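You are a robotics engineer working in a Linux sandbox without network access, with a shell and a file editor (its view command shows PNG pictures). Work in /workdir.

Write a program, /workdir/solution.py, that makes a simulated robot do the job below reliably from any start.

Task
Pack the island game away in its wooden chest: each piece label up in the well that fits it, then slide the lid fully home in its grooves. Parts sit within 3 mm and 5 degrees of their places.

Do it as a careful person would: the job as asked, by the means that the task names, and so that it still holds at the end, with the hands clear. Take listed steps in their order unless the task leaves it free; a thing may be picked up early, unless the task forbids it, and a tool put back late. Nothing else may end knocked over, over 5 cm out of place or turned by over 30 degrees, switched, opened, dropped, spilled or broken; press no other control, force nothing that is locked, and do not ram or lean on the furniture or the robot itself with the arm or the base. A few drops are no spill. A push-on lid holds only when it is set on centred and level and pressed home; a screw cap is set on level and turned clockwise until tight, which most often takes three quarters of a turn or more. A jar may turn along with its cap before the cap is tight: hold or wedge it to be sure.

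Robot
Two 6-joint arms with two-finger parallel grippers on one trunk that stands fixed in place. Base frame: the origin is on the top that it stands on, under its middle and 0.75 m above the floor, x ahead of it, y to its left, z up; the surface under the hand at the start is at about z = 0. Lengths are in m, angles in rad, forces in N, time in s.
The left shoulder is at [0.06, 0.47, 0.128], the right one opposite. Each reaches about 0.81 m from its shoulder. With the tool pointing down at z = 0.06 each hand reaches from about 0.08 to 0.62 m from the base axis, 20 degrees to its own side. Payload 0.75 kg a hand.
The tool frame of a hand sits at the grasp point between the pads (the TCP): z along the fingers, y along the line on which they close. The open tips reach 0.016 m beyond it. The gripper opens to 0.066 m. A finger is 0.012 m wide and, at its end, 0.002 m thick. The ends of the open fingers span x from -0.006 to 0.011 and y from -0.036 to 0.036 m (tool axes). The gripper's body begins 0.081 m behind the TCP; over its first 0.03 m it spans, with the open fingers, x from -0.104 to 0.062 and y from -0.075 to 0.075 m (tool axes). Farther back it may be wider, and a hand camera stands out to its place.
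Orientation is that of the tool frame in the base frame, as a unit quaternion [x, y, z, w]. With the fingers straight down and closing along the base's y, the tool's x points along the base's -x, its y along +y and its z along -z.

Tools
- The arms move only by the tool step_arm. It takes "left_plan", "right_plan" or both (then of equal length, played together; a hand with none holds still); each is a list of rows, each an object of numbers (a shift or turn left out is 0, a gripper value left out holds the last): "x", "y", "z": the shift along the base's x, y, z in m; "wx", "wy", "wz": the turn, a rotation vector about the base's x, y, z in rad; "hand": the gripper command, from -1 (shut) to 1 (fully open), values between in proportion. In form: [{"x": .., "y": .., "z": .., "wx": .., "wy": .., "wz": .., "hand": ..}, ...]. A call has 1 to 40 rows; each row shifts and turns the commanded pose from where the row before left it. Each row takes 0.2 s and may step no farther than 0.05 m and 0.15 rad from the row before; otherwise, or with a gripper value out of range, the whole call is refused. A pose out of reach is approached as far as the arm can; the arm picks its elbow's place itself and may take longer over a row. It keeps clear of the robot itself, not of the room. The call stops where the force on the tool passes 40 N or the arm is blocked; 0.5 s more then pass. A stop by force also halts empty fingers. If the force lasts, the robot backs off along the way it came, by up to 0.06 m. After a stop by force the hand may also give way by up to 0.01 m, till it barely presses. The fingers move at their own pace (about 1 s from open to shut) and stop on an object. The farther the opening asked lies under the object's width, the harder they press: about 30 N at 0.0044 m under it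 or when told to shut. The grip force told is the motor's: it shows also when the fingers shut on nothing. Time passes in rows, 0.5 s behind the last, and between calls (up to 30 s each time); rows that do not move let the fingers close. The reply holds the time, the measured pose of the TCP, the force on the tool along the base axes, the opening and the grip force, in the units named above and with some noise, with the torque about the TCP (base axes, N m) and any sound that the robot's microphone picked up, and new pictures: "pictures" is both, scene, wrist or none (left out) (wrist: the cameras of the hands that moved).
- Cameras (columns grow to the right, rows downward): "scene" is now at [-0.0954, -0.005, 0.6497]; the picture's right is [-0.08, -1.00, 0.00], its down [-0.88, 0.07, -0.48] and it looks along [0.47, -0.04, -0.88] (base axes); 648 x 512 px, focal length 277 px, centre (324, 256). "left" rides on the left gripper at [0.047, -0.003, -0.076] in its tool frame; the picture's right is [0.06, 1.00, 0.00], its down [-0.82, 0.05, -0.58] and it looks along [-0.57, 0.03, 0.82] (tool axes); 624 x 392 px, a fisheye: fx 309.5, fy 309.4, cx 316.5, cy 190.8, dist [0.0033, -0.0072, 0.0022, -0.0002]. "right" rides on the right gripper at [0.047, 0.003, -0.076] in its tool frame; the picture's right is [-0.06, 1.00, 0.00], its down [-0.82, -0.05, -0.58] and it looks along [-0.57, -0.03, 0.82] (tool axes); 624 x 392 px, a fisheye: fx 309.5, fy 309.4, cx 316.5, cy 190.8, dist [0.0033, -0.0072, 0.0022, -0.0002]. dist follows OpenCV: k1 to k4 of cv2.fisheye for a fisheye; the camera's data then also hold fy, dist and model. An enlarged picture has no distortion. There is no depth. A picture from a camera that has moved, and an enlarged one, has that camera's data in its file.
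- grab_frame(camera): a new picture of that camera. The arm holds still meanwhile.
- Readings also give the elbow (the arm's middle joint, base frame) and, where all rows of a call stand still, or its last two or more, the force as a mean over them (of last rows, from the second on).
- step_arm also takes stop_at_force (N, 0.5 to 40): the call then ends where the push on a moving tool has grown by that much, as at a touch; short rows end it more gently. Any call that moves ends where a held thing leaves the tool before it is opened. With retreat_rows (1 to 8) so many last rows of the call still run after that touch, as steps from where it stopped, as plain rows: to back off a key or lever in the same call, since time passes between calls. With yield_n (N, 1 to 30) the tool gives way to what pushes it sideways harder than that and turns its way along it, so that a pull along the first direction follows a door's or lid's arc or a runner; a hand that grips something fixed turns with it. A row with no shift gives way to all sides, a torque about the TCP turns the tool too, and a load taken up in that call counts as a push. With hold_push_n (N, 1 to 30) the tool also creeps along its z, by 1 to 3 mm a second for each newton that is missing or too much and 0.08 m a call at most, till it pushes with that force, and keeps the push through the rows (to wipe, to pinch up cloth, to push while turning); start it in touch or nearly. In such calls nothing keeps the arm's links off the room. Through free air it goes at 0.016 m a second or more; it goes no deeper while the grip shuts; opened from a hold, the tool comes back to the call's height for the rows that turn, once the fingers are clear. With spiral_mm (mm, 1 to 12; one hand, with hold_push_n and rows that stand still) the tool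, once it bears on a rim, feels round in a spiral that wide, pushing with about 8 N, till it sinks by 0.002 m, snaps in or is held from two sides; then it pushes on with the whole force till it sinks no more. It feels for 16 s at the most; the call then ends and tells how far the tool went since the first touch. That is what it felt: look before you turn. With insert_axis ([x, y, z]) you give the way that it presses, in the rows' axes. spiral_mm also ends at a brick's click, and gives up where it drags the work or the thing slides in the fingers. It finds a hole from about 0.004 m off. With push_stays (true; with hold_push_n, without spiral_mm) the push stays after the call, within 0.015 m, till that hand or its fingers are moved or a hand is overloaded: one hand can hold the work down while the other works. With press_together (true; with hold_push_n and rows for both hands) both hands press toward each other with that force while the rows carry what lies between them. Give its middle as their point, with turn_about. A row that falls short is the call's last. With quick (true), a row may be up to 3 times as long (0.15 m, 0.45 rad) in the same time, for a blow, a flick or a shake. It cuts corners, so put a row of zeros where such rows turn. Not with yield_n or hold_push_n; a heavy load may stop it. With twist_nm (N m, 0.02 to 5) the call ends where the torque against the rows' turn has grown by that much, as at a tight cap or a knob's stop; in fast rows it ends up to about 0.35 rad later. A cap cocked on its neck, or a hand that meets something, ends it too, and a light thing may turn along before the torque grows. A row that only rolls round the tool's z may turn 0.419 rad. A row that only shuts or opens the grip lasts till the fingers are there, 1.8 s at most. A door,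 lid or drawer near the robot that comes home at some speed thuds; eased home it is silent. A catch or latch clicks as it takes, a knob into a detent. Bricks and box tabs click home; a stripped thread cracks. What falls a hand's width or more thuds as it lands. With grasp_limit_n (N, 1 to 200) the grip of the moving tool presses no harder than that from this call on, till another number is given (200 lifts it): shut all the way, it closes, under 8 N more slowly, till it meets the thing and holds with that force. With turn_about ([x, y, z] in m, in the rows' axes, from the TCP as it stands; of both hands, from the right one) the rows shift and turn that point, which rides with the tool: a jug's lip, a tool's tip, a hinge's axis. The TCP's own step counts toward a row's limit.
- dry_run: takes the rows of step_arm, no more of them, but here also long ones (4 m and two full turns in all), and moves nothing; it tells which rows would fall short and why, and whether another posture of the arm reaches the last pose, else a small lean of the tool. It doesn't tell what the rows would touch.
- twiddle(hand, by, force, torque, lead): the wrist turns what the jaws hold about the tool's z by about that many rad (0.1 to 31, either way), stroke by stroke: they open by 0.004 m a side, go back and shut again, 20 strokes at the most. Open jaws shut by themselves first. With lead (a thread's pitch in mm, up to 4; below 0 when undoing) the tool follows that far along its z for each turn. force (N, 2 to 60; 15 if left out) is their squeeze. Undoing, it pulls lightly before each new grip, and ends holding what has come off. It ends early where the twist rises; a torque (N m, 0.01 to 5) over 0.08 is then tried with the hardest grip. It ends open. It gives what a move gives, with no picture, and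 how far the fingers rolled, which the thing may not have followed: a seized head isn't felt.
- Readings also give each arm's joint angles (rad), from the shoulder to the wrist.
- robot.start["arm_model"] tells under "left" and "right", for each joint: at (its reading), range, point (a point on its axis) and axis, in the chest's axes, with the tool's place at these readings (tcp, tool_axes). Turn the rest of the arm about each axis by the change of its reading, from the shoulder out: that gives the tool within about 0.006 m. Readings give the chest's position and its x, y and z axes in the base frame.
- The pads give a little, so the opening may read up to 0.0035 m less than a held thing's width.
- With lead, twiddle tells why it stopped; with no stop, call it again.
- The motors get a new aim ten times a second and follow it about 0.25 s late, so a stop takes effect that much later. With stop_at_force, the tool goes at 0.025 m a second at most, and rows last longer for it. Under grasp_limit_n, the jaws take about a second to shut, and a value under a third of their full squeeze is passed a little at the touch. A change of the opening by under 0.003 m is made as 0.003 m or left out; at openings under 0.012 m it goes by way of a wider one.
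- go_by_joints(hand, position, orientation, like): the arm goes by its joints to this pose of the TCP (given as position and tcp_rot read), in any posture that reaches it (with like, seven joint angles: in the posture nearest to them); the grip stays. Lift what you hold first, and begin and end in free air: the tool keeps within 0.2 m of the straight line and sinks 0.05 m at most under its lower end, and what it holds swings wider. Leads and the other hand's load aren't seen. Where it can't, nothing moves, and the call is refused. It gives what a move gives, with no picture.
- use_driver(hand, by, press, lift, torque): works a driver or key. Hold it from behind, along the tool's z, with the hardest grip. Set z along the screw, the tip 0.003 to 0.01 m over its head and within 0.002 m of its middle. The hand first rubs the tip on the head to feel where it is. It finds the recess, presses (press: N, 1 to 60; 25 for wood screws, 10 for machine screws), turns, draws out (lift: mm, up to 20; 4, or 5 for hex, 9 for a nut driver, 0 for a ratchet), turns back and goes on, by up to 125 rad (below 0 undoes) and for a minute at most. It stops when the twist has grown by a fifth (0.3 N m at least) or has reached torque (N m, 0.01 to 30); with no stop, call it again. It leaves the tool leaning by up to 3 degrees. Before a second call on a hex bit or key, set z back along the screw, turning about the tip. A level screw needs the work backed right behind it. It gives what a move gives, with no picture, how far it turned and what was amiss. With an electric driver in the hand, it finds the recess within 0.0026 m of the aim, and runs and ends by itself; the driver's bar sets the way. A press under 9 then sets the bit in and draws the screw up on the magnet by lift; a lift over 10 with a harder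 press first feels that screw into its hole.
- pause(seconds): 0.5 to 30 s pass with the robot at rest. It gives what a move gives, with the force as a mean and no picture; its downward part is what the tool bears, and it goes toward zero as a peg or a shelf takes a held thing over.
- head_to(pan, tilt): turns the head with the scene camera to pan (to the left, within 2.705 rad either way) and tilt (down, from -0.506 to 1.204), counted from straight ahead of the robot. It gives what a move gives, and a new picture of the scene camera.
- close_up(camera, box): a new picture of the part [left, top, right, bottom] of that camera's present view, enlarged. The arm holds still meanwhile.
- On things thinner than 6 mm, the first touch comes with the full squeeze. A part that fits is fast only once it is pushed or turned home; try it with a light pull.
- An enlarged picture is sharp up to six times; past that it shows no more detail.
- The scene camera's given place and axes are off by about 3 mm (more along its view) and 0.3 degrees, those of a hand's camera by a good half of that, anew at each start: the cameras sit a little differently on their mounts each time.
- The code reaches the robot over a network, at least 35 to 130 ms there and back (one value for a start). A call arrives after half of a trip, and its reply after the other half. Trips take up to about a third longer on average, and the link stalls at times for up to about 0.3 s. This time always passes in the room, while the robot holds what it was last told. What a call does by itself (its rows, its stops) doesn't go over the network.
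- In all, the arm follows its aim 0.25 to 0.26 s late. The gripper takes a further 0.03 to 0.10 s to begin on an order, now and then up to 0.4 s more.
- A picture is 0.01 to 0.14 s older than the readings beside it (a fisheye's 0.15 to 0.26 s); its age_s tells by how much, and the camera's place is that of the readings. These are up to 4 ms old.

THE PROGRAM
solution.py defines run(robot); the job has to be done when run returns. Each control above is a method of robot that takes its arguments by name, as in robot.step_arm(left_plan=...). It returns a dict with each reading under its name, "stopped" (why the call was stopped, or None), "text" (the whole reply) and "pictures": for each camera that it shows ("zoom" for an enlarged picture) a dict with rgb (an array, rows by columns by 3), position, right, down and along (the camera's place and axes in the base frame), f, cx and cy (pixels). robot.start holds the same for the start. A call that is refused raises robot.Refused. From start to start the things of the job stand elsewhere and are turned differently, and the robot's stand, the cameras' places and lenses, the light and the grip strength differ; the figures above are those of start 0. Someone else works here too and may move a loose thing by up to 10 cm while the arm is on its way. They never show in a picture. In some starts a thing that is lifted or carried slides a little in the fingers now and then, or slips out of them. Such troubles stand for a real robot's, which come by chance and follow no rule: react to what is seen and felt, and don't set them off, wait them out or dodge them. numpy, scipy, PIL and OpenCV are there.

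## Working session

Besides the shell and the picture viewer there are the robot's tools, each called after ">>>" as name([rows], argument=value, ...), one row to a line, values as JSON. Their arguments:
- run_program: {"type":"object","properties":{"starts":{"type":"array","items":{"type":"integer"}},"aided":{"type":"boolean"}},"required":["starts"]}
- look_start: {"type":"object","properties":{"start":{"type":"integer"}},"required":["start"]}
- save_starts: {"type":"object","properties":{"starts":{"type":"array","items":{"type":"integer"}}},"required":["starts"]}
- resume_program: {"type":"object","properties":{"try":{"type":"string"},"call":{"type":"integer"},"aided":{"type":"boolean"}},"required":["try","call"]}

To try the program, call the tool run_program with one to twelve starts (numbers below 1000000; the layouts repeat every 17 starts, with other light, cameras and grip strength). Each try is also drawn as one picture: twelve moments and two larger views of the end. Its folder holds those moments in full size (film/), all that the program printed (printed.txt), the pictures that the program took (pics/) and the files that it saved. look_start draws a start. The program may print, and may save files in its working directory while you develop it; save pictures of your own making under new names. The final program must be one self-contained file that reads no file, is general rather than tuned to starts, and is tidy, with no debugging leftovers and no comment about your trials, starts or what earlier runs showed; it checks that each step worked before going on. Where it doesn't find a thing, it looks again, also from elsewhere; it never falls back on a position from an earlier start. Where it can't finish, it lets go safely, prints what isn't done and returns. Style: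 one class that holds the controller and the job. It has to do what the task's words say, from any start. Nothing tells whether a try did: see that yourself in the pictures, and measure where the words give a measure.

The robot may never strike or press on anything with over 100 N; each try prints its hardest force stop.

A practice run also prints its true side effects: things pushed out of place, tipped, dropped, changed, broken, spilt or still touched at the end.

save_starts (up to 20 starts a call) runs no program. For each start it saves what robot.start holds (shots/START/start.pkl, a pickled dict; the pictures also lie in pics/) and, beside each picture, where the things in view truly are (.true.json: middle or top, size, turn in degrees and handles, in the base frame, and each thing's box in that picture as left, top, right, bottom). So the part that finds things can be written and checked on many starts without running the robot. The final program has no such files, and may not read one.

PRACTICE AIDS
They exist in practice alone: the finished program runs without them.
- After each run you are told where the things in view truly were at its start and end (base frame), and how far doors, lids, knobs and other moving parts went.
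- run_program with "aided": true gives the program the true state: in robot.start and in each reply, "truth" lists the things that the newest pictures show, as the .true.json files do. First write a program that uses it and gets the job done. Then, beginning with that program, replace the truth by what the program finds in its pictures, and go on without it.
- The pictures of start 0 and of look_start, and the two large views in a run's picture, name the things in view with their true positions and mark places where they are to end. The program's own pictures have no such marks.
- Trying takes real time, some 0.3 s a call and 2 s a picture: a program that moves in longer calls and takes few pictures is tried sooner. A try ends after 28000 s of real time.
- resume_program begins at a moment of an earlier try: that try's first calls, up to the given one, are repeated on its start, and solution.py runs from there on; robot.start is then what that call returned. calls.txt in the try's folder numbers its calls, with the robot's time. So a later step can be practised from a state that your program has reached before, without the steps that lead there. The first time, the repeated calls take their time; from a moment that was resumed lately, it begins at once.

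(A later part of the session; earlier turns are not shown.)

```bash
cd /workdir && sed -n 1,450p src/p5_packer.py
```

```text
# ---------------------------------------------------------------- the job

CARRY_HEIGHT = 0.082  # of the lowest point of the hand and its load
RUN_UP, THREADED = 0.045, 0.018  # the lid's nose before the mouth, and surely in the grooves
GRIP_FORCE = 12  # the boxes and the cup give in a harder grip
PAD_GIVE = 1.1 * MM
WIDEST = FULL_GAP - 8 * MM
LEANS = np.array([0, 10, 20, 30, 40, 50, -10, -20, -30, -40, -50]) * DEG
ROW_KEYS = ("x", "y", "z", "wx", "wy", "wz")


def grips(shape, T):
    """Ways to hold a piece that rests at pose T, as (cost, tool pose in the piece's frame, width)."""
    k = np.argmax(abs(T[2, :3]))
    up = np.eye(3)[k] * np.sign(T[2, k])
    if shape.round and k == 2:
        axes = [S[:3, 1] for S in shape.turns]
    elif shape.round:
        up = unit(T[2, :3] * (1, 1, 0))
        axes = [np.cross(up, UP), np.cross(UP, up)]
    else:
        axes = [sign * np.eye(3)[j] for j in range(3) if j != k for sign in (1, -1)]
    result = []
    for axis, lean in itertools.product(axes, LEANS):
        width = shape.size[0] if shape.round else breadth(shape, axis)
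        if width < WIDEST:
            point = shape.middle + up * (breadth(shape, up) / 2 - (5 + 4.8 * abs(lean)) * MM)
            frame = pose(np.c_[np.cross(axis, -up), axis, -up], point)
            cost = 3.6 * lean ** 2 + (lean < 0) + width * 10
            result.append((cost, frame @ turn(1, -lean) @ shift(-4 * MM, 0, -8 * MM), width))
    return result


def next_rest(shape, grip):
    """How best to put a piece down with this grip, as (quarter turns still to make, its direction that is up)."""
    options = [(0, UP), (2, -UP)]
    for angle in np.arange(0, 360, 15 if shape.round else 90) * DEG:
        side = turn(2, angle)[:3, 0]
        options.append((1 if breadth(shape, np.cross(side, UP)) < WIDEST else 2, side))
    options = [(turns, up) for turns, up in options if abs(up @ grip[:3, 1]) < 0.2 and up @ grip[:3, 2] < -0.55]
    return min(options, key=lambda option: option[0] + abs(option[1] @ grip[:3, 1]), default=(np.inf, UP))


class Packer:
    """Keeps one estimate of the things, the arms' offsets and the cameras' mounts, and works from it.

    A step that goes wrong raises RuntimeError; the job then regroups and plans afresh.
    """

    def __init__(self, robot):
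        self.robot = robot
        self.state, self.covariance = np.zeros(0), np.zeros((0, 0))
        self.head_slot = self.new_slot(doubt(np.eye(4), 3, 4, 0.3, 0.3))
        self.arms = [self.new_arm(side) for side in SHOULDERS]
        self.chest = self.new_thing("chest", chest_shape())
        self.lid = self.new_thing("lid", lid_shape())
        self.pieces = [self.new_thing(name, piece_shape(name)) for name in PIECES]
        self.things = [self.chest, self.lid] + self.pieces
        self.overview, self.closed = None, False
        self.read(robot.start)

    def new_slot(self, covariance):
        self.state = np.r_[self.state, np.zeros(6)]
        self.covariance = block_diag(self.covariance, covariance)
        return slice(len(self.state) - 6, len(self.state))

    def new_thing(self, name, shape):
        return Record(name=name, shape=shape, slot=self.new_slot(np.zeros((6, 6))), base=None, last=None,
                      arm=None, seated=False)

    def new_arm(self, side):
        """The joints' offsets turn the hand by degrees but shift its tip by millimetres only."""
        q = solve_joints(side, shift(0.33, SHOULDERS[side][1] / 4, 0.1) @ DOWN)
        tip = np.stack([tool_pose(side, q + e * 1e-5)[:3, 3] - tool_pose(side, q)[:3, 3] for e in np.eye(6)], 1)
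        tip /= 1e-5 * 7 * MM
        offsets = np.linalg.inv(np.diag((np.array([1.5, 2, 3, 4, 4, 3]) * DEG) ** -2) + tip.T @ tip)
        return Record(side=side, slot=self.new_slot(offsets), mount=self.new_slot(doubt(np.eye(4), 1.7, 1.7, 0.2, 0.2)),
                      joints=None, gap=FULL_GAP, force=None, lag=np.zeros(6), load=None, span=None, troubles=0,
                      calibrated=False, parked=False)

    # ------------------------------------------------------------ what is where

    def read(self, reply):
        for arm in self.arms:
            rotation = Rotation.from_quat(reply[arm.side + "_tcp_rot"]).as_matrix()
            joints = solve_joints(arm.side, pose(rotation, reply[arm.side + "_position"]))
            if arm.joints is not None:
                drift = 0.004 * np.linalg.norm(joints - arm.joints) + 1e-4
                self.covariance[arm.slot, arm.slot] += np.eye(6) * drift ** 2
            arm.joints, arm.gap = joints, reply[arm.side + "_finger_gap"]
            arm.force = np.array(reply[arm.side + "_wrist_force"])

    def tool(self, arm, x=None):
        return tool_pose(arm.side, arm.joints + (self.state if x is None else x)[arm.slot])

    def where(self, thing, x=None):
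        x = self.state if x is None else x
        T = thing.base @ twist(x[thing.slot])
        if thing.arm:
            return self.tool(thing.arm, x) @ T
        return self.where(self.chest, x) @ T if thing.seated else T

    def camera(self, view, x=None):
        x = self.state if x is None else x
        if view.arm:
            side, mount = view.arm.side, HAND_CAMERA @ twist(x[view.arm.mount]) @ inverse(HAND_CAMERA)
            on_tool = inverse(tool_pose(side, view.joints)) @ view.pose
            return tool_pose(side, view.joints + x[view.arm.slot]) @ mount @ on_tool
        eye = shift(*view.pose[:3, 3])
        return eye @ twist(x[self.head_slot]) @ inverse(eye) @ view.pose

    def put(self, thing, T, covariance, arm=None, seated=False):
        """Starts the estimate of a thing afresh at pose T (None: unknown): loose, in a hand or in its well."""
        if thing.arm:
            thing.arm.load = None
        thing.arm, thing.seated = arm, seated
        if arm:
            arm.load = thing
        thing.base = inverse(self.tool(arm) if arm else self.where(self.chest)) @ T if arm or seated else T
        self.state[thing.slot] = 0
        self.covariance[thing.slot], self.covariance[:, thing.slot] = 0, 0
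        self.covariance[thing.slot, thing.slot] = covariance

    def known(self, thing):
        return thing.base is not None and (self.chest.base is not None or not thing.seated)

    def middle(self, thing):
        return apply(self.where(thing), thing.shape.middle)

    def lose(self, thing):
        """Forgets where a thing is, and notes where to look for it first."""
        if self.known(thing):
            thing.last = self.where(thing)
        self.put(thing, None, 0)

    def blocks(self, *leave_out, fixtures=True):
        """Bounding planes of everything known, but for the things to leave out."""
        result = [s.planes for s in FIXTURES] if fixtures else []
        for thing in self.things:
            if self.known(thing) and not any(thing is other for other in leave_out):
                result += [moved_planes(self.where(thing), s.planes) for s in thing.shape.solids]
        return result

    # ------------------------------------------------------------ looking

    def view(self, picture, arm=None):
        """Prepares a picture and masks the robot in it."""
        view = make_view(picture)
        view.arm, view.joints = arm, arm and arm.joints
        to_camera = inverse(self.camera(view))
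        for other in self.arms:
            if other is arm:
                mask_out(view, [apply(to_camera @ self.tool(arm), p) for p in finger_parts(arm.gap)], 4)
            elif not other.parked:
                frames = links(other.side, other.joints + self.state[other.slot])
                parts = [apply(frames[-1], p) for p in finger_parts(other.gap) + BODY_PARTS]
                girth = lattice([-0.04] * 3, [0.04] * 3, 1)
                parts += [np.r_[a[:3, 3] + girth, b[:3, 3] + girth] for a, b in zip(frames[:2], frames[1:3])]
                mask_out(view, [apply(to_camera, p) for p in parts], 3)
        return view

    def relative(self, view, thing, x):
        return inverse(self.camera(view, x)) @ self.where(thing, x)

    def sensitivity(self, view, thing, x):
        back = inverse(self.relative(view, thing, x))
        return np.stack([untwist(back @ self.relative(view, thing, x + 1e-5 * e)) for e in np.eye(len(x))], 1) / 1e-5

    def match(self, view, thing, slack):
        """Best fit of a thing near its expected place, allowing it the slack of having moved."""
        guess, H = self.relative(view, thing, self.state), self.sensitivity(view, thing, self.state)
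        expected = H @ self.covariance @ H.T + np.eye(6) * 1e-10
        back = inverse(self.where(thing))
        blocks = thing.shape.shades + [moved_planes(back, b) for b in self.blocks(thing, fixtures=False)]
        shape = thing.shape
        if thing.arm and thing is not self.lid:
            share = np.clip(1 - (thing.arm.gap + PAD_GIVE) / thing.arm.span, 0, 0.15)
            shape = squeezed(shape, self.grip_on(thing)[:3, 1], share)
        starts = guess, search(view, shape, guess, expected + slack, blocks)
        fits = [refine(view, shape, T, guess, expected + slack, blocks) for T in starts]
        fit = max(filter(None, fits), key=lambda f: f.support, default=None)
        if fit:
            away = untwist(inverse(guess) @ fit.pose)
            trust = np.linalg.inv(np.eye(6) + fit.information @ lasting_error(fit.pose))
            fit.pull, fit.information = trust @ np.linalg.solve(expected + slack, away), trust @ fit.information
            g = fit.pull + fit.information @ away
            tight, loose = (g @ np.linalg.solve(fit.information + np.linalg.inv(c), g) for c in (expected, expected + slack))
            fit.surprise = loose - tight
        return fit

    def sight(self, view, thing, slack=None):
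        """Updates the estimate from a picture of a thing; False if the thing isn't seen there."""
        if slack is None:
            T = self.where(thing)
            slack = doubt(T, 2, 3, 3, 3, self.tool(thing.arm)[:3, 3]) if thing.arm else doubt(T, 6, 0.1, 0.1, 4)
        fit = self.match(view, thing, slack)
        if not convincing(fit):
            return False
        if fit.surprise > 12:
            self.covariance[thing.slot, thing.slot] += slack
        x, P = self.state, self.covariance
        for _ in range(2):
            H = self.sensitivity(view, thing, x)
            error = untwist(inverse(fit.pose) @ self.relative(view, thing, x))
            gain = P @ H.T @ np.linalg.inv(np.eye(6) + fit.information @ H @ P @ H.T)
            x = self.state + gain @ (fit.pull + fit.information @ (H @ (x - self.state) - error))
        P = P - gain @ fit.information @ H @ P
        self.state, self.covariance = x, (P + P.T) / 2
        return True

    def hunt(self, views, thing):
        """Looks for a loose thing that stands upright anywhere in the pictures."""
        shape, options = thing.shape, []
        self.lose(thing)
        others = self.blocks()
        level, height, tilt = (0, 0.3, 0.1) if thing is self.chest else (6, 4, 2) if thing is self.lid else (2.5, 2.5, 0.1)
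        for view in views:
            options += [(score, T, view) for score, T in candidates(view, self.camera(view), shape, level * MM)
                        if clearance(apply(T, shape.middle[None]), others) > 0]
        best, best_merit = None, 0
        for _, T, view in sorted(options, key=lambda option: -option[0])[:5]:
            covariance = doubt(T, max(5, shape.size.max() / 20 / MM), height, tilt, 7)
            self.put(thing, T, covariance)
            fit = self.match(view, thing, 0)
            if convincing(fit) and fit.support * fit.contrast > best_merit:
                best, best_merit = (T, covariance, view), fit.support * fit.contrast
        self.put(thing, None, 0)
        if best:
            self.put(thing, *best[:2])
            self.sight(best[2], thing, 0)
        return bool(best)

    def identify(self, views, piece, low, high, needed):
        """Looks within a region for a piece that may lie any way up; so many pictures have to show it."""
        shape, cameras = piece.shape, [self.camera(view) for view in views]
        self.lose(piece)
        upright = [found for pair in zip(views, cameras) for found in candidates(*pair, shape, 10 * MM)]
        upright = [apply(T, shape.middle) for _, T in sorted(upright, key=lambda found: -found[0])]
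        points = np.vstack(upright + [lattice((*low, 0.012), (*high, 0.07), 0.006)])
        room = distances(points, self.blocks())
        possible = ((room > 0.15 * shape.size.min()) & (room < 0.6 * shape.size.max() + 0.01)
                    & (points[:, :2] >= low).all(1) & (points[:, :2] <= high).all(1))
        seeds = [*points[:len(upright)][possible[:len(upright)]][:2], *blobs(views, cameras, shape, points[possible])]
        _, T = max((tumbled(views, cameras, shape, seed) for seed in seeds), key=lambda found: found[0])
        self.put(piece, T, doubt(T, 4, 5, 4, 4))
        showing_it = [view for view in views if convincing(self.match(view, piece, 0))]
        if len(showing_it) < needed or clearance(self.middle(piece)[None], self.blocks(piece)) < 0:
            self.put(piece, None, 0)
            return False
        for view in showing_it:
            self.sight(view, piece, 0)
        return True

    def zoom(self, points):
        """Enlarged picture from the head of the part of the room round some points."""
        uv = project(self.overview, apply(inverse(self.camera(self.overview)), points))
        size = np.array(self.overview.clear.shape[::-1])
        low, high = np.clip(uv.min(0), 0, size - 20), np.clip(uv.max(0), 20, size)
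        box = [int(v) for v in np.r_[low, np.maximum(high, low + 20)]]
        return self.view(self.robot.close_up(camera="scene", box=box)["pictures"]["zoom"])

    def close_look(self, place, radius):
        return self.zoom(lattice(place - (radius, radius, 0.03), place + (radius, radius, 0.03), 1))

    def tiles(self):
        return [self.close_look(np.array([x, y, 0.03]), 0.23) for x in (0.14, 0.5) for y in (0.36, 0, -0.36)]

    def survey(self, things):
        """Finds upright things from the head, with the arms out of the way."""
        for arm in self.arms:
            self.park(arm)
        for pan, tilt in ((0, 1.0), (0.25, 1.1), (-0.25, 0.9)):
            reply = self.robot.head_to(pan=pan, tilt=tilt)
            self.read(reply)
            self.overview = self.view(reply["pictures"]["scene"])
            self.covariance[self.head_slot, self.head_slot] += doubt(np.eye(4), 0.5, 0.5, 0.1, 0.1)
            tiles = self.tiles()
            for thing in things:
                if not (thing is self.chest and self.hunt([self.overview], thing)):
                    self.hunt(tiles, thing)
            things = [thing for thing in things if not self.known(thing)]
            if not things:
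                return

    def look_round(self, place):
        """Pictures of a place: from up to three sides with the nearer hand, and from the head."""
        arm = min(self.arms, key=lambda arm: np.linalg.norm(place - SHOULDERS[arm.side]))
        self.take_turn(arm)
        x, y, _ = place - SHOULDERS[arm.side]
        views, blocks = [], self.blocks()
        for angle in np.arctan2(y, x) + np.array([-120, 0, 120]) * DEG:
            for lean, back in itertools.product((0, 15, 30, -15), (0.07, 0.04, 0.01)):
                T = shift(*place[:2], 0.03) @ turn(2, angle) @ turn(1, -lean * DEG) @ shift(-back, 0, 0.1) @ DOWN
                T = self.raised(T)
                if self.effort(arm, T) < 1.5 and clearance(apply(T, hand_points(FULL_GAP)), blocks) > 0.02:
                    views.append(self.travel(arm, T, gap=FULL_GAP, look=True))
                    break
        self.park(arm)
        return views + [self.close_look(place, 0.15)]

    def find(self, piece):
        """Looks for a lost piece round the place where it was last, then over the whole table."""
        place = None if piece.last is None else np.r_[apply(piece.last, piece.shape.middle)[:2], 0.03]
        for _ in range(3):
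            views = [] if place is None else self.look_round(place)
            if views and self.identify(views, piece, place[:2] - 0.18, place[:2] + 0.18, min(len(views), 2)):
                if np.linalg.norm(self.middle(piece)[:2] - place[:2]) < 0.05:
                    return
            else:
                self.survey([piece])
                if not self.known(piece) and not self.identify(self.tiles(), piece, *TABLE, 1):
                    piece.last = None
                    raise RuntimeError(f"the {piece.name} is not to be seen")
            place = np.r_[self.middle(piece)[:2], 0.03]
            self.lose(piece)
        raise RuntimeError(f"the {piece.name} is not seen clearly")

    def locate(self, view, thing):
        """Confirms a loose thing's place from a hand's picture; a step can't go on if it has moved far."""
        before = self.middle(thing)
        if not self.sight(view, thing):
            self.hunt([view], thing)
            raise RuntimeError(f"the {thing.name} is not where it was")
        if np.linalg.norm((self.middle(thing) - before)[:2]) > 20 * MM:
            raise RuntimeError(f"the {thing.name} has moved")

    # ------------------------------------------------------------ moving

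    def send(self, arm, steps, look=False, gap=None, rest=1, **options):
        """Plays shifts and turns of the commanded pose; gives the hand's view if asked to look."""
        rows = []
        for step in steps:
            n = int(max(np.linalg.norm(step[:3]) / 0.048, np.linalg.norm(step[3:]) / 0.145)) + 1
            rows += [dict(zip(ROW_KEYS, (step / n).tolist())) for _ in range(n)]
        rows += [dict(x=0.0) for _ in range(rest + look)]
        if gap is not None:
            rows[0]["hand"] = float(np.clip(2 * gap / FULL_GAP - 1, -1, 1))
        arm.parked = False
        for k in range(0, len(rows), 40):
            pictures = "wrist" if look and k + 40 >= len(rows) else "none"
            reply = self.robot.step_arm(**{arm.side + "_plan": rows[k:k + 40]}, pictures=pictures, **options)
            self.read(reply)
            short = [key for key in reply if key.startswith(arm.side) and "out of reach" in key]
            if reply["stopped"] or short:
                arm.lag = np.zeros(6)
                raise RuntimeError(reply["stopped"] or short[0])
        return self.view(reply["pictures"][arm.side], arm) if look else None

    def follow(self, arm, path, **options):
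        """Goes through joint readings, leading each joint by its play."""
        q, steps = arm.joints, []
        command = tool_pose(arm.side, q + arm.lag)
        for goal in path:
            arm.lag, q = np.clip(arm.lag + 8 * (goal - q), -PLAY, PLAY), goal
            steps.append(difference(tool_pose(arm.side, q + arm.lag), command))
            command = tool_pose(arm.side, q + arm.lag)
        return self.send(arm, steps, **options)

    def joints_for(self, arm, T):
        return solve_joints(arm.side, T) - self.state[arm.slot]

    def line(self, arm, start, end, step):
        d = difference(end, start)
        n = int(max(np.linalg.norm(d[:3]) / step, np.linalg.norm(d[3:]) / (4 * step))) + 1
        between = [pose(twist(d * t)[:3, :3] @ start[:3, :3], start[:3, 3] + d[:3] * t) for t in np.arange(1, n + 1) / n]
        return list(self.joints_for(arm, np.array(between)))

    def go(self, arm, *poses, step=0.015, **options):
        """Moves the tool along straight lines."""
        poses = [self.tool(arm), *poses]
        path = [q for start, end in zip(poses, poses[1:]) for q in self.line(arm, start, end, step)]
        return self.follow(arm, path, **options)

    def nudge(self, arm, move, pivot, **options):
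        """One small shift and turn about a point, added to the command as it stands."""
        lever = self.tool(arm)[:3, 3] - pivot
        return self.send(arm, [np.r_[move[:3] + np.cross(move[3:], lever), move[3:]]], rest=0, **options)

    def load_corners(self, arm):
        return arm.load and apply(inverse(self.grip_on(arm.load)), arm.load.shape.corners)

    def raised(self, T, corners=None):
        """Tool pose or poses lifted so that the fingertips and a load's corners (tool frame) clear everything."""
        points = np.r_[[(0, 0, 0.016)], np.zeros((0, 3)) if corners is None else corners]
        lowest = (T[..., 2, :3] @ points.T).min(-1) + T[..., 2, 3]
        result = T.copy()
        result[..., 2, 3] += np.maximum(CARRY_HEIGHT - lowest, 0)
        return result

    def travel(self, arm, goal, **options):
        """Rises, then swings over everything to a pose above the goal."""
        load = self.load_corners(arm)
        start = self.raised(self.tool(arm), load)
        path = self.line(arm, self.tool(arm), start, 0.02)
        a, b = self.joints_for(arm, np.array([start, shift(0, 0, 0.012) @ self.raised(goal, load)]))
        n = int(max(abs(b - a) / (0.07, 0.08, 0.12, 0.2, 0.2, 0.2))) + 3
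        for t in np.linspace(0, 1, n + 1):
            q = a + (b - a) * t * t * (3 - 2 * t)
            path.append(self.joints_for(arm, self.raised(tool_pose(arm.side, q + self.state[arm.slot]), load)))
        path.append(self.joints_for(arm, self.raised(goal, load)))
        return self.follow(arm, path, **options)

    def park(self, arm):
        if not arm.parked:
            side = np.sign(SHOULDERS[arm.side][1])
            self.travel(arm, shift(0.27, side * 0.62, 0.2) @ turn(2, side * 35 * DEG) @ DOWN, rest=0)
            arm.parked = True

    def take_turn(self, arm):
        """Clears the other arm away; an arm's first turn begins with a look into the chest."""
        for other in self.arms:
            if other is not arm:
                self.park(other)
        if not arm.calibrated:
            x, y, _ = self.where(self.chest)[:3, 3] - SHOULDERS[arm.side]
            ahead = shift(*SHOULDERS[arm.side][:2], 0.16) @ turn(2, np.arctan2(y, x))
            view = self.travel(arm, ahead @ shift(np.clip(np.hypot(x, y) - 0.03, 0.25, 0.52), 0, 0) @ DOWN,
                               gap=FULL_GAP, look=True)
            self.locate(view, self.chest)
            arm.calibrated = True

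    # ------------------------------------------------------------ planning

    def effort(self, arm, T, corners=None):
        """Strain of reaching tool poses and of rising from them."""
        return np.maximum(strain(self.joints_for(arm, T)), strain(self.joints_for(arm, self.raised(T, corners))))

    def best_seat(self, arm, piece, grip, width):
        """Easiest way into the well with this grip, as (cost, seat in the chest's frame, height of release)."""
        chest, best = self.where(self.chest), (np.inf, None, None)
        if grip[2, 2] > 0 or not -0.15 < -grip[2, 0] < 0.45:
            return best
        seats = piece.shape.seat @ np.array(piece.shape.turns)
        efforts = self.effort(arm, chest @ seats @ grip, apply(inverse(grip), piece.shape.corners))
        blocks, hand = self.blocks(piece), hand_points(width + 4 * MM)
        for k in np.argsort(efforts):
            for height in (0, 2, 4, 6, 7):
                if efforts[k] + 0.15 * height < best[0]:
                    room = clearance(apply(shift(0, 0, height * MM) @ chest @ seats[k] @ grip, hand), blocks)
                    cost = efforts[k] + 0.15 * height + 0.4 * max(2.5 - room / MM, 0)
                    if room > -0.5 * MM and cost < best[0]:
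                        best = cost, seats[k], height * MM
        return best

    def seat_costs(self, arm, piece, options):
        """Cost of seating the piece with each grip; grips that differ by a turn of the piece cost the same."""
        known = {}
        for _, grip, width in options:
            key = (*grip[2].round(4), round(width, 4))
            if key not in known:
```

```bash
cd /workdir && sed -n 450,900p src/p5_packer.py
```

```text
            if key not in known:
                known[key] = self.best_seat(arm, piece, grip, width)[0]
            yield known[key]

    def free_spots(self, piece):
        """Bare, level places away from other things, as points on the table or on a tray."""
        radius = np.linalg.norm(piece.shape.size[:2]) / 2
        to_camera = inverse(self.camera(self.overview))
        disc = np.vstack([at_height(circle(2 * r), 0) for r in np.linspace(0, radius + 0.012, 6)])
        places, result = at_height(lattice((0.1, -0.4), (0.52, 0.4), 0.025), 0.015), []
        for x, y, _ in places[distances(places, self.blocks(piece)[1:]) > radius + 0.03]:
            row, column, _ = pixel_index(self.overview, project(self.overview, apply(to_camera, disc + (x, y, 0))))
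            result += [(x, y, z) for colour, z in (("wood", 0), ("grey", 5 * MM))
                       if self.overview.maps[COLOURS.index(colour), row, column].min() > 0.4]
        return np.array(result).reshape(-1, 3)

    def stopovers(self, piece, up):
        """Poses to put the piece down at, with one of its directions up, and the cost of going on from each."""
        yaws = np.array([turn(2, a * 30 * DEG) for a in range(12)])
        spots, rest = self.free_spots(piece), grounded(piece.shape, up)
        poses = (twist(np.c_[spots, 0 * spots])[:, None] @ yaws @ rest).reshape(-1, 4, 4)
        costs = np.full(len(poses), np.inf)
        options = [option for option in grips(piece.shape, rest) if option[0] < 1.1 or up[2] < 0.9]
        for arm in self.arms:
            for (cost, grip, _), seating in zip(options, self.seat_costs(arm, piece, options)):
                onward = min(seating, 6 + 10 * next_rest(piece.shape, grip)[0])
                costs = np.minimum(costs, cost + onward + self.effort(arm, poses @ grip))
        return poses, costs

    def best_stopover(self, arm, piece, grip, width, known):
        """Best place to put the piece down with this grip, as (cost, pose); known keeps what was worked out."""
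        turns, up = next_rest(piece.shape, grip)
        if turns == np.inf:
            return np.inf, None
        if tuple(up) not in known:
            known[tuple(up)] = self.stopovers(piece, up)
        poses, onward = known[tuple(up)]
        costs = 10 * turns + onward + self.effort(arm, poses @ grip, apply(inverse(grip), piece.shape.corners))
        blocks, hand = self.blocks(piece), hand_points(width + 12 * MM)
        for k in np.argsort(costs)[:100]:
            points = apply(poses[k] @ grip, hand)
            if costs[k] < np.inf and points[:, 2].min() > 2 * MM and clearance(points, blocks[1:]) > 8 * MM:
                return costs[k], poses[k]
        return np.inf, None

    def best_pick(self, piece):
        """The arm, grip and finger opening that get a piece into its well most easily."""
        T, blocks, plans = self.where(piece), self.blocks(piece), []
        options = grips(piece.shape, T)
        for arm in self.arms:
            for (cost, grip, width), onward in zip(options, self.seat_costs(arm, piece, options)):
                cost += self.effort(arm, T @ grip, apply(inverse(grip), piece.shape.corners))
                if cost == np.inf:
                    continue
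                gaps = [min(width + spare * MM, FULL_GAP) for spare in (16, 10, 6)]
                rooms = [clearance(apply(T @ grip, hand_points(gap)), blocks) for gap in gaps]
                k = np.argmax(np.minimum(rooms, 4 * MM) - 0.7 * MM * np.arange(3))
                if rooms[k] > 0:
                    plans.append(Record(cost=cost + 0.2 * max(8 - rooms[k] / MM, 0), onward=onward, arm=arm, grip=grip,
                                        width=width, gap=gaps[k], turns=next_rest(piece.shape, grip)[0]))
        if plans and min(plan.onward for plan in plans) == np.inf:
            plans, known = sorted(plans, key=lambda plan: plan.cost + 10 * plan.turns), {}
            for plan in plans[:24]:
                plan.onward = self.best_stopover(plan.arm, piece, plan.grip, plan.width, known)[0]
        plans = [plan for plan in plans if plan.onward < np.inf]
        if not plans:
            self.lose(piece)
            raise RuntimeError(f"no way to take the {piece.name}")
        return min(plans, key=lambda plan: plan.cost + plan.onward)

    # ------------------------------------------------------------ the pieces

    def pick(self, thing, plan):
        arm = plan.arm
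        view = self.travel(arm, self.where(thing) @ plan.grip, gap=plan.gap, look=True)
        self.locate(view, thing)
        for _ in range(3):
            self.locate(self.go(arm, shift(0, 0, 0.022) @ self.where(thing) @ plan.grip, look=True), thing)
            error = difference(self.where(thing) @ plan.grip, self.tool(arm))
            if np.linalg.norm(error[:2]) < 3 * MM and np.linalg.norm(error[3:]) < 2.5 * DEG:
                break
        self.go(arm, self.where(thing) @ plan.grip, step=0.008)
        if difference(self.where(thing) @ plan.grip, self.tool(arm))[2] < -1.5 * MM:
            self.go(arm, self.where(thing) @ plan.grip)
        self.send(arm, [], gap=0, grasp_limit_n=200 if thing is self.lid else GRIP_FORCE)
        T, arm.span, arm.troubles = self.where(thing), plan.width, 0
        if not -6 * MM < arm.gap - plan.width < 3 * MM:
            self.send(arm, [], gap=plan.gap)
            self.lose(thing)
            raise RuntimeError(f"missed the {thing.name}")
        thing.last = T
        self.put(thing, T, doubt(T, 1.5, 1, 1.5, 1.5, self.tool(arm)[:3, 3]), arm)

    def grip_on(self, thing):
        return inverse(self.where(thing)) @ self.tool(thing.arm)

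    def check_load(self, view, thing):
        if not self.sight(view, thing):
            if not self.sight(view, thing, doubt(self.where(thing), 4, 7, 9, 6, self.tool(thing.arm)[:3, 3])):
                raise RuntimeError(f"the {thing.name} is not seen in the hand")

    def let_go(self, arm, spare):
        """Opens the fingers and rises straight up; gives the hand's view from there."""
        self.send(arm, [], gap=arm.gap + spare)
        thing = arm.load
        T = self.where(thing)
        self.put(thing, T, doubt(T, 2, 2, 1, 2))
        return self.go(arm, self.raised(self.tool(arm)), step=0.01, look=True)

    def put_down(self, piece, T):
        arm = piece.arm
        self.check_load(self.travel(arm, T @ self.grip_on(piece), look=True), piece)
        self.go(arm, shift(0, 0, 8 * MM) @ T @ self.grip_on(piece))
        self.go(arm, shift(0, 0, -1 * MM) @ T @ self.grip_on(piece), step=0.005)
        view = self.let_go(arm, 12 * MM)
        self.put(piece, T, doubt(T, 4, 1.5, 0.1, 4))
        self.locate(view, piece)

    def set_down(self, arm):
        """Lowers a load by feel, however it hangs in the fingers: the lid where it lay, a piece on a free spot."""
        thing = arm.load
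        if thing is self.lid:
            options = [thing.last @ self.grip_on(thing)]
        else:
            level = pose(self.tool(arm)[:3, :3])
            options = [shift(*spot) @ turn(2, angle * DEG) @ level
                       for spot in self.free_spots(thing) for angle in (0, 45, -45)]
        if options:
            self.travel(arm, min(options, key=lambda T: self.effort(arm, shift(0, 0, 0.03) @ T) + np.linalg.norm(T[:2, 3] - self.tool(arm)[:2, 3])))
        free = arm.force[2]
        for _ in range(40):
            if self.tool(arm)[2, 3] < 0.024 or arm.force[2] > free + 5:
                break
            self.nudge(arm, np.r_[-4 * MM * UP, 0, 0, 0], np.zeros(3))
        self.let_go(arm, 15 * MM)
        self.lose(thing)

    def seat_pose(self, piece, seat):
        """Where the piece belongs; a round one may keep its turn."""
        T = self.where(self.chest) @ seat
        return T @ turn(2, untwist(inverse(T) @ self.where(piece))[5]) if piece.shape.round else T

    def misfit(self, piece, seat):
        """The move that would seat the piece, how far its foot is off sideways, and the foot's highest point."""
        move, radius = difference(self.seat_pose(piece, seat), self.where(piece)), piece.shape.size[0] / 2
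        tilt = np.linalg.norm(move[3:5])
        off = np.linalg.norm(move[:2]) + radius * (0.7 * abs(move[5]) + max(tilt - 1.5 * DEG, 0))
        return move, off, radius * tilt - move[2]

    def check_approach(self, view, piece):
        self.check_load(view, piece)
        self.covariance[self.chest.slot, self.chest.slot] += doubt(np.eye(4), 0.3, 0, 0, 0.1)
        self.locate(view, self.chest)

    def land(self, piece, seat, release):
        """Steers the foot into its well in small steps, bearing on the rim only lightly; True once it is in."""
        arm, rim = piece.arm, (INSERT_TOP - WELL_FLOOR) * MM
        free, balked, looked = min(arm.force[2], 2), 0, True
        for step in range(60):
            move, off, highest = self.misfit(piece, seat)
            height, push, inside = -move[2], arm.force[2] - free, highest < rim - 1.2 * MM
            done = highest < rim - 4 * MM and (height < release + 1 * MM or push > 4)
            if done and looked:
                return True
            if push > (5 if inside else 2):
                drop = -1.5 * MM * (off > 1.2 * MM or push > 4)
                balked += 1
            elif inside:
                drop = np.clip(height - release, 0, 3 * MM)
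            elif off < (0.9 + 0.01 * step) * MM:
                drop = np.clip(height - rim, 1.2 * MM, 3 * MM)
            else:
                drop = np.clip(height - rim - off, -1 * MM * (off > 2 * MM), 3 * MM)
            feel = np.clip(0.2 * balked - 0.6, 0, 1.3) * MM * np.array([np.cos(0.7 * balked), np.sin(0.7 * balked)])
            sideways = np.clip(0.8 * (move[:2] + feel * (not inside)), -2.5 * MM, 2.5 * MM)
            turning = 0.6 * move[3:] * (abs(move[3:]) > np.array([0.7, 0.7, 0.2]) * DEG)
            looked = done or step % 3 == 2
            view = self.nudge(arm, np.r_[sideways, -drop, turning] * (not done), self.where(piece)[:3, 3], look=looked)
            if looked:
                self.check_approach(view, piece)
        return False

    def insert(self, piece, seat, release):
        arm = piece.arm
        self.check_approach(self.travel(arm, self.where(self.chest) @ seat @ self.grip_on(piece), look=True), piece)
        hover = shift(0, 0, (INSERT_TOP - WELL_FLOOR + 9) * MM) @ self.seat_pose(piece, seat) @ self.grip_on(piece)
        self.check_approach(self.go(arm, shift(0, 0, 0.04) @ hover, hover, step=0.01, look=True), piece)
        if not self.land(piece, seat, release):
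            raise RuntimeError(f"the {piece.name} doesn't go into its well")
        view = self.let_go(arm, 5 * MM)
        self.sight(view, self.chest)
        self.confirm_seated(view, piece)

    def sits(self, piece):
        """Whether the piece's top is where it is when the piece stands on the floor of its well."""
        T, corners = inverse(self.where(self.chest) @ piece.shape.seat) @ self.where(piece), piece.shape.corners
        top = apply(T, corners[corners[:, 2] > 0])
        return (T[2, 2] > np.cos(8 * DEG) and top[:, 2].max() < piece.shape.size[2] + 3 * MM
                and np.linalg.norm(top.mean(0)[:2]) < 2.5 * MM)

    def confirm_seated(self, view, piece):
        T = self.where(self.chest) @ piece.shape.seat
        self.put(piece, T, doubt(T, 0.6, 0.5, 0.5, 0.7), seated=True)
        if not (self.sight(view, piece, doubt(T, 1, 3, 2, 1)) and self.sits(piece)):
            self.lose(piece)
            raise RuntimeError(f"the {piece.name} is not seen sitting in its well")

    def pack(self, piece):
        """One step toward having the piece in its well."""
        if not self.known(piece):
            self.find(piece)
        if not piece.arm:
            if self.sits(piece):
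                T = self.where(self.chest) @ piece.shape.seat
                return self.put(piece, T, doubt(T, 0.6, 0.5, 0.5, 0.7), seated=True)
            plan = self.best_pick(piece)
            self.take_turn(plan.arm)
            self.pick(piece, plan)
        arm, grip = piece.arm, self.grip_on(piece)
        _, seat, release = self.best_seat(arm, piece, grip, arm.gap)
        if seat is not None:
            return self.insert(piece, seat, release)
        _, spot = self.best_stopover(arm, piece, grip, arm.gap, {})
        if spot is None:
            raise RuntimeError(f"no place to put the {piece.name} down")
        self.put_down(piece, spot)

    def review(self):
        """Checks from the head that what was packed still sits in its well."""
        view = self.look_at_chest()
        for piece in self.pieces:
            if piece.seated:
                self.attempt(self.confirm_seated, view, piece)

    def look_at_chest(self):
        for arm in self.arms:
            self.park(arm)
        view = self.close_look(self.middle(self.chest), 0.14)
        self.locate(view, self.chest)
        return view

    # ------------------------------------------------------------ the lid

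    def lid_place(self, depth, lift=0):
        """Pose of the lid in line with its grooves, its nose so far past the mouth."""
        return self.where(self.chest) @ MOUTH @ shift(-depth, 0, lift) @ inverse(NOSE)

    def lid_depth(self):
        """How far the lid's nose is past the mouth; very far below zero unless it lies in line with the grooves."""
        x, y, z = (inverse(self.where(self.chest) @ MOUTH) @ self.where(self.lid) @ NOSE)[:3, 3]
        return -x if abs(y) < 0.012 and abs(z) < 0.009 else min(-x, -0.03)

    def facing_mouth(self, x, z, lean):
        """Tool pose on the chest's middle line, with the fingertips at x and z and leaning toward the mouth."""
        return self.where(self.chest) @ shift(x, 0, z) @ DOWN @ turn(1, -lean * DEG) @ shift(0, 0, -0.016)

    def find_lid(self):
        """Looks for the lid in the grooves if it was last there, then over the whole table."""
        view, T = self.look_at_chest(), self.lid.last
        if T is not None and T[2, 3] > 0.045:
            self.put(self.lid, T, doubt(T, 8, 2, 2, 2))
            if self.sight(view, self.lid, 0) and self.lid_depth() > 0:
                return
        self.survey([self.lid])
        if not self.known(self.lid):
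            raise RuntimeError("the lid is not to be seen")

    def best_lid_pick(self):
        """The knob is round, so any turn of the hand will do; fingers before and behind it push best."""
        T = self.where(self.lid)
        if T[:3, 0] @ self.where(self.chest)[:3, 0] < 0:
            T = T @ turn(2, np.pi)
            self.put(self.lid, T, doubt(T, 5, 3, 1, 3))
        way = np.array([T, self.lid_place(max(self.lid_depth(), -RUN_UP)), self.lid_place(LID_TRAVEL)])
        blocks, hand, plans = self.blocks(self.lid), hand_points(0.04), []
        for arm, angle, lean in itertools.product(self.arms, np.arange(12) * 30 * DEG, (0, 15, 30)):
            grip = shift(0, 0, 0.0225) @ turn(2, angle) @ DOWN @ turn(1, -lean * DEG) @ shift(-3 * MM, 0, -1 * MM)
            cost = self.effort(arm, way @ grip).sum() + 2 * np.cos(angle) ** 2 + (lean / 30) ** 2
            if cost < np.inf and clearance(apply(T @ grip, hand), blocks) > 0:
                plans.append(Record(cost=cost, arm=arm, grip=grip, width=0.02, gap=0.04))
        if not plans:
            raise RuntimeError("no way to take the lid")
        return min(plans, key=lambda plan: plan.cost)

    def watch_lid(self, view):
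        self.covariance[self.chest.slot, self.chest.slot] += doubt(np.eye(4), 0.3, 0, 0, 0.1)
        if not self.sight(view, self.chest):
            raise RuntimeError("the chest is not where it was")
        self.check_load(view, self.lid)

    def thread(self, arm, helper):
        """Steers the lid's nose into the grooves in small steps, watched from the other hand.

        The straight run-up takes the play out of the joints, and no step goes backward.
        """
        self.check_load(self.travel(arm, self.lid_place(-RUN_UP) @ self.grip_on(self.lid), look=True), self.lid)
        view = self.travel(helper, self.facing_mouth(-0.01, 0.125, 35), gap=FULL_GAP, look=True)
        self.locate(view, self.chest)
        self.check_load(view, self.lid)
        self.go(arm, *(self.lid_place(depth, 2 * MM) @ self.grip_on(self.lid) for depth in (-RUN_UP, -0.026)), step=0.008)
        chest = self.middle(self.chest)
        for step in range(45):
            if step % 3 == 0:
                self.watch_lid(self.view(self.robot.grab_frame(camera=helper.side)["pictures"][helper.side], helper))
                if self.lid_depth() > THREADED + 5 * MM:
                    return
                if np.linalg.norm(self.middle(self.chest) - chest) > 8 * MM:
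                    break
            nose = self.where(self.lid) @ NOSE
            depth = -apply(inverse(self.where(self.chest) @ MOUTH), nose[:3, 3])[0]
            move = difference(self.lid_place(depth, np.interp(depth / MM, (3, 12), (2.5, 0.3)) * MM) @ NOSE, nose)
            off = np.linalg.norm(move[:3] * (0.6, 0.6, 1)) + 0.08 * abs(move[3:] @ nose[:3, 0])
            ahead = 3.5 * MM if off < 1.6 * MM or depth > 2 * MM else np.clip(-depth - 3 * MM, 0, 3.5 * MM)
            self.say('  thread depth %.1f off %.1f' % (depth / MM, off / MM), 'e', untwist(inverse(self.where(self.chest) @ MOUTH) @ nose) * np.r_[[1e3] * 3, [1 / DEG] * 3], 'F', arm.force)
            move[:3] = np.clip(0.7 * move[:3], -2 * MM, 2 * MM) - ahead * self.where(self.chest)[:3, 0]
            self.nudge(arm, move * (1, 1, 1, 0.5, 0.5, 0.5), nose[:3, 3])
        raise RuntimeError("the lid doesn't enter its grooves")

    def slide(self, arm, helper):
        """Pushes the lid along till it goes no farther, with the other hand's fingers behind the chest."""
        lean = min((45, 35, 55, 25), key=lambda lean: self.effort(helper, self.facing_mouth(-0.125, 0.048, lean)).round())
        self.travel(helper, self.facing_mouth(-0.125, 0.048, lean), gap=FULL_GAP)
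        self.go(helper, self.facing_mouth(-0.125, 0.048, lean), self.facing_mouth(-0.114, 0.048, lean), step=0.01)
        for _ in range(12):
            depth = self.lid_depth()
            goal = self.lid_place(min(depth + 0.04, LID_TRAVEL + 5 * MM), 0.3 * MM)
            self.go(arm, goal @ self.grip_on(self.lid), step=0.008)
            self.watch_lid(self.close_look((self.middle(self.chest) + self.middle(self.lid)) / 2, 0.24 - 0.45 * depth))
            self.say('  slide', 'e', untwist(inverse(self.where(self.chest) @ MOUTH) @ self.where(self.lid) @ NOSE) * np.r_[[1e3] * 3, [1 / DEG] * 3], 'F', arm.force, 'helper', helper.force)
            if depth > LID_TRAVEL - 1.5 * MM and self.lid_depth() < depth + 0.5 * MM:
                break
        self.go(arm, shift(*3 * MM * self.where(self.chest)[:3, 0]) @ self.tool(arm))
        self.let_go(arm, 0.02)
        self.go(helper, self.facing_mouth(-0.13, 0.048, lean))

    def close_lid(self):
        """One attempt to take the lid, thread it, slide it home and see that it is there."""
        if not self.known(self.lid):
            self.find_lid()
        if not self.lid.arm:
            plan = self.best_lid_pick()
            self.take_turn(plan.arm)
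            self.pick(self.lid, plan)
        arm = self.lid.arm
        helper = next(other for other in self.arms if other is not arm)
        if self.lid_depth() < THREADED:
            self.thread(arm, helper)
        self.slide(arm, helper)
        view, T = self.look_at_chest(), self.lid_place(self.lid_depth())
        self.put(self.lid, T, doubt(T, 3, 0.3, 0.2, 0.5))
        if not self.sight(view, self.lid):
            self.lose(self.lid)
            raise RuntimeError("the lid is not seen in its grooves")
        if self.lid_depth() < LID_TRAVEL - 2 * MM:
            raise RuntimeError("the lid is not home")
        self.closed = True

    # ------------------------------------------------------------ the whole job

    def attempt(self, step, *arguments):
        """Runs a step with the chest's place known, and regroups if it goes wrong."""
        try:
            if not self.known(self.chest):
                self.survey([self.chest])
            if not self.known(self.chest):
                raise RuntimeError("the chest is not to be seen")
            step(*arguments)
        except (RuntimeError, self.robot.Refused) as trouble:
            print(trouble)
            for arm in self.arms:
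                self.safely(self.regroup, arm)

    def safely(self, step, arm):
        try:
            step(arm)
        except (RuntimeError, self.robot.Refused) as trouble:
            print(trouble)

    def lid_engaged(self, arm):
        return arm.load is self.lid and self.known(self.chest) and self.lid_depth() > -0.01

    def regroup(self, arm):
        """Notes a lost load and gets the hand clear; a grip that gives trouble again is given up."""
        if arm.parked:
            return
        self.send(arm, [], rest=4)
        if arm.load and arm.gap < arm.span - 7 * MM:
            self.lose(arm.load)
        arm.troubles += 1
        if arm.load and arm.troubles > 2:
            self.release(arm)
        elif not self.lid_engaged(arm):
            self.go(arm, self.raised(self.tool(arm), self.load_corners(arm)))
        elif self.lid_depth() < THREADED:
            self.go(arm, shift(*0.045 * self.where(self.chest)[:3, 0]) @ self.tool(arm), step=0.008)

    def release(self, arm):
        if self.lid_engaged(arm) and self.lid_depth() > THREADED:
            self.let_go(arm, 0.02)
            self.lose(self.lid)
        elif arm.load:
            if self.lid_engaged(arm):
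                self.go(arm, shift(*0.045 * self.where(self.chest)[:3, 0]) @ self.tool(arm), step=0.008)
            self.set_down(arm)

    def packed(self):
        return all(piece.seated for piece in self.pieces)

    def work(self):
        self.safely(self.survey, self.things)
        for _ in range(3):
            for piece in self.pieces:
                for _ in range(9):
                    if not piece.seated:
                        self.attempt(self.pack, piece)
                if piece.arm:
                    self.safely(self.release, piece.arm)
            self.attempt(self.review)
            if self.packed():
                break
        for _ in range(7):
            if self.packed() and not self.closed:
                self.attempt(self.close_lid)
        for arm in self.arms:
            self.safely(self.release, arm)
        for arm in self.arms:
            self.safely(self.park, arm)
        undone = [f"the {piece.name} is not in its well" for piece in self.pieces if not piece.seated]
        undone += ["the lid is not home"] * (not self.closed)
        print("Not done: " + "; ".join(undone) if undone else "The game is packed and the lid is home.")


def run(robot):
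    Packer(robot).work()
```

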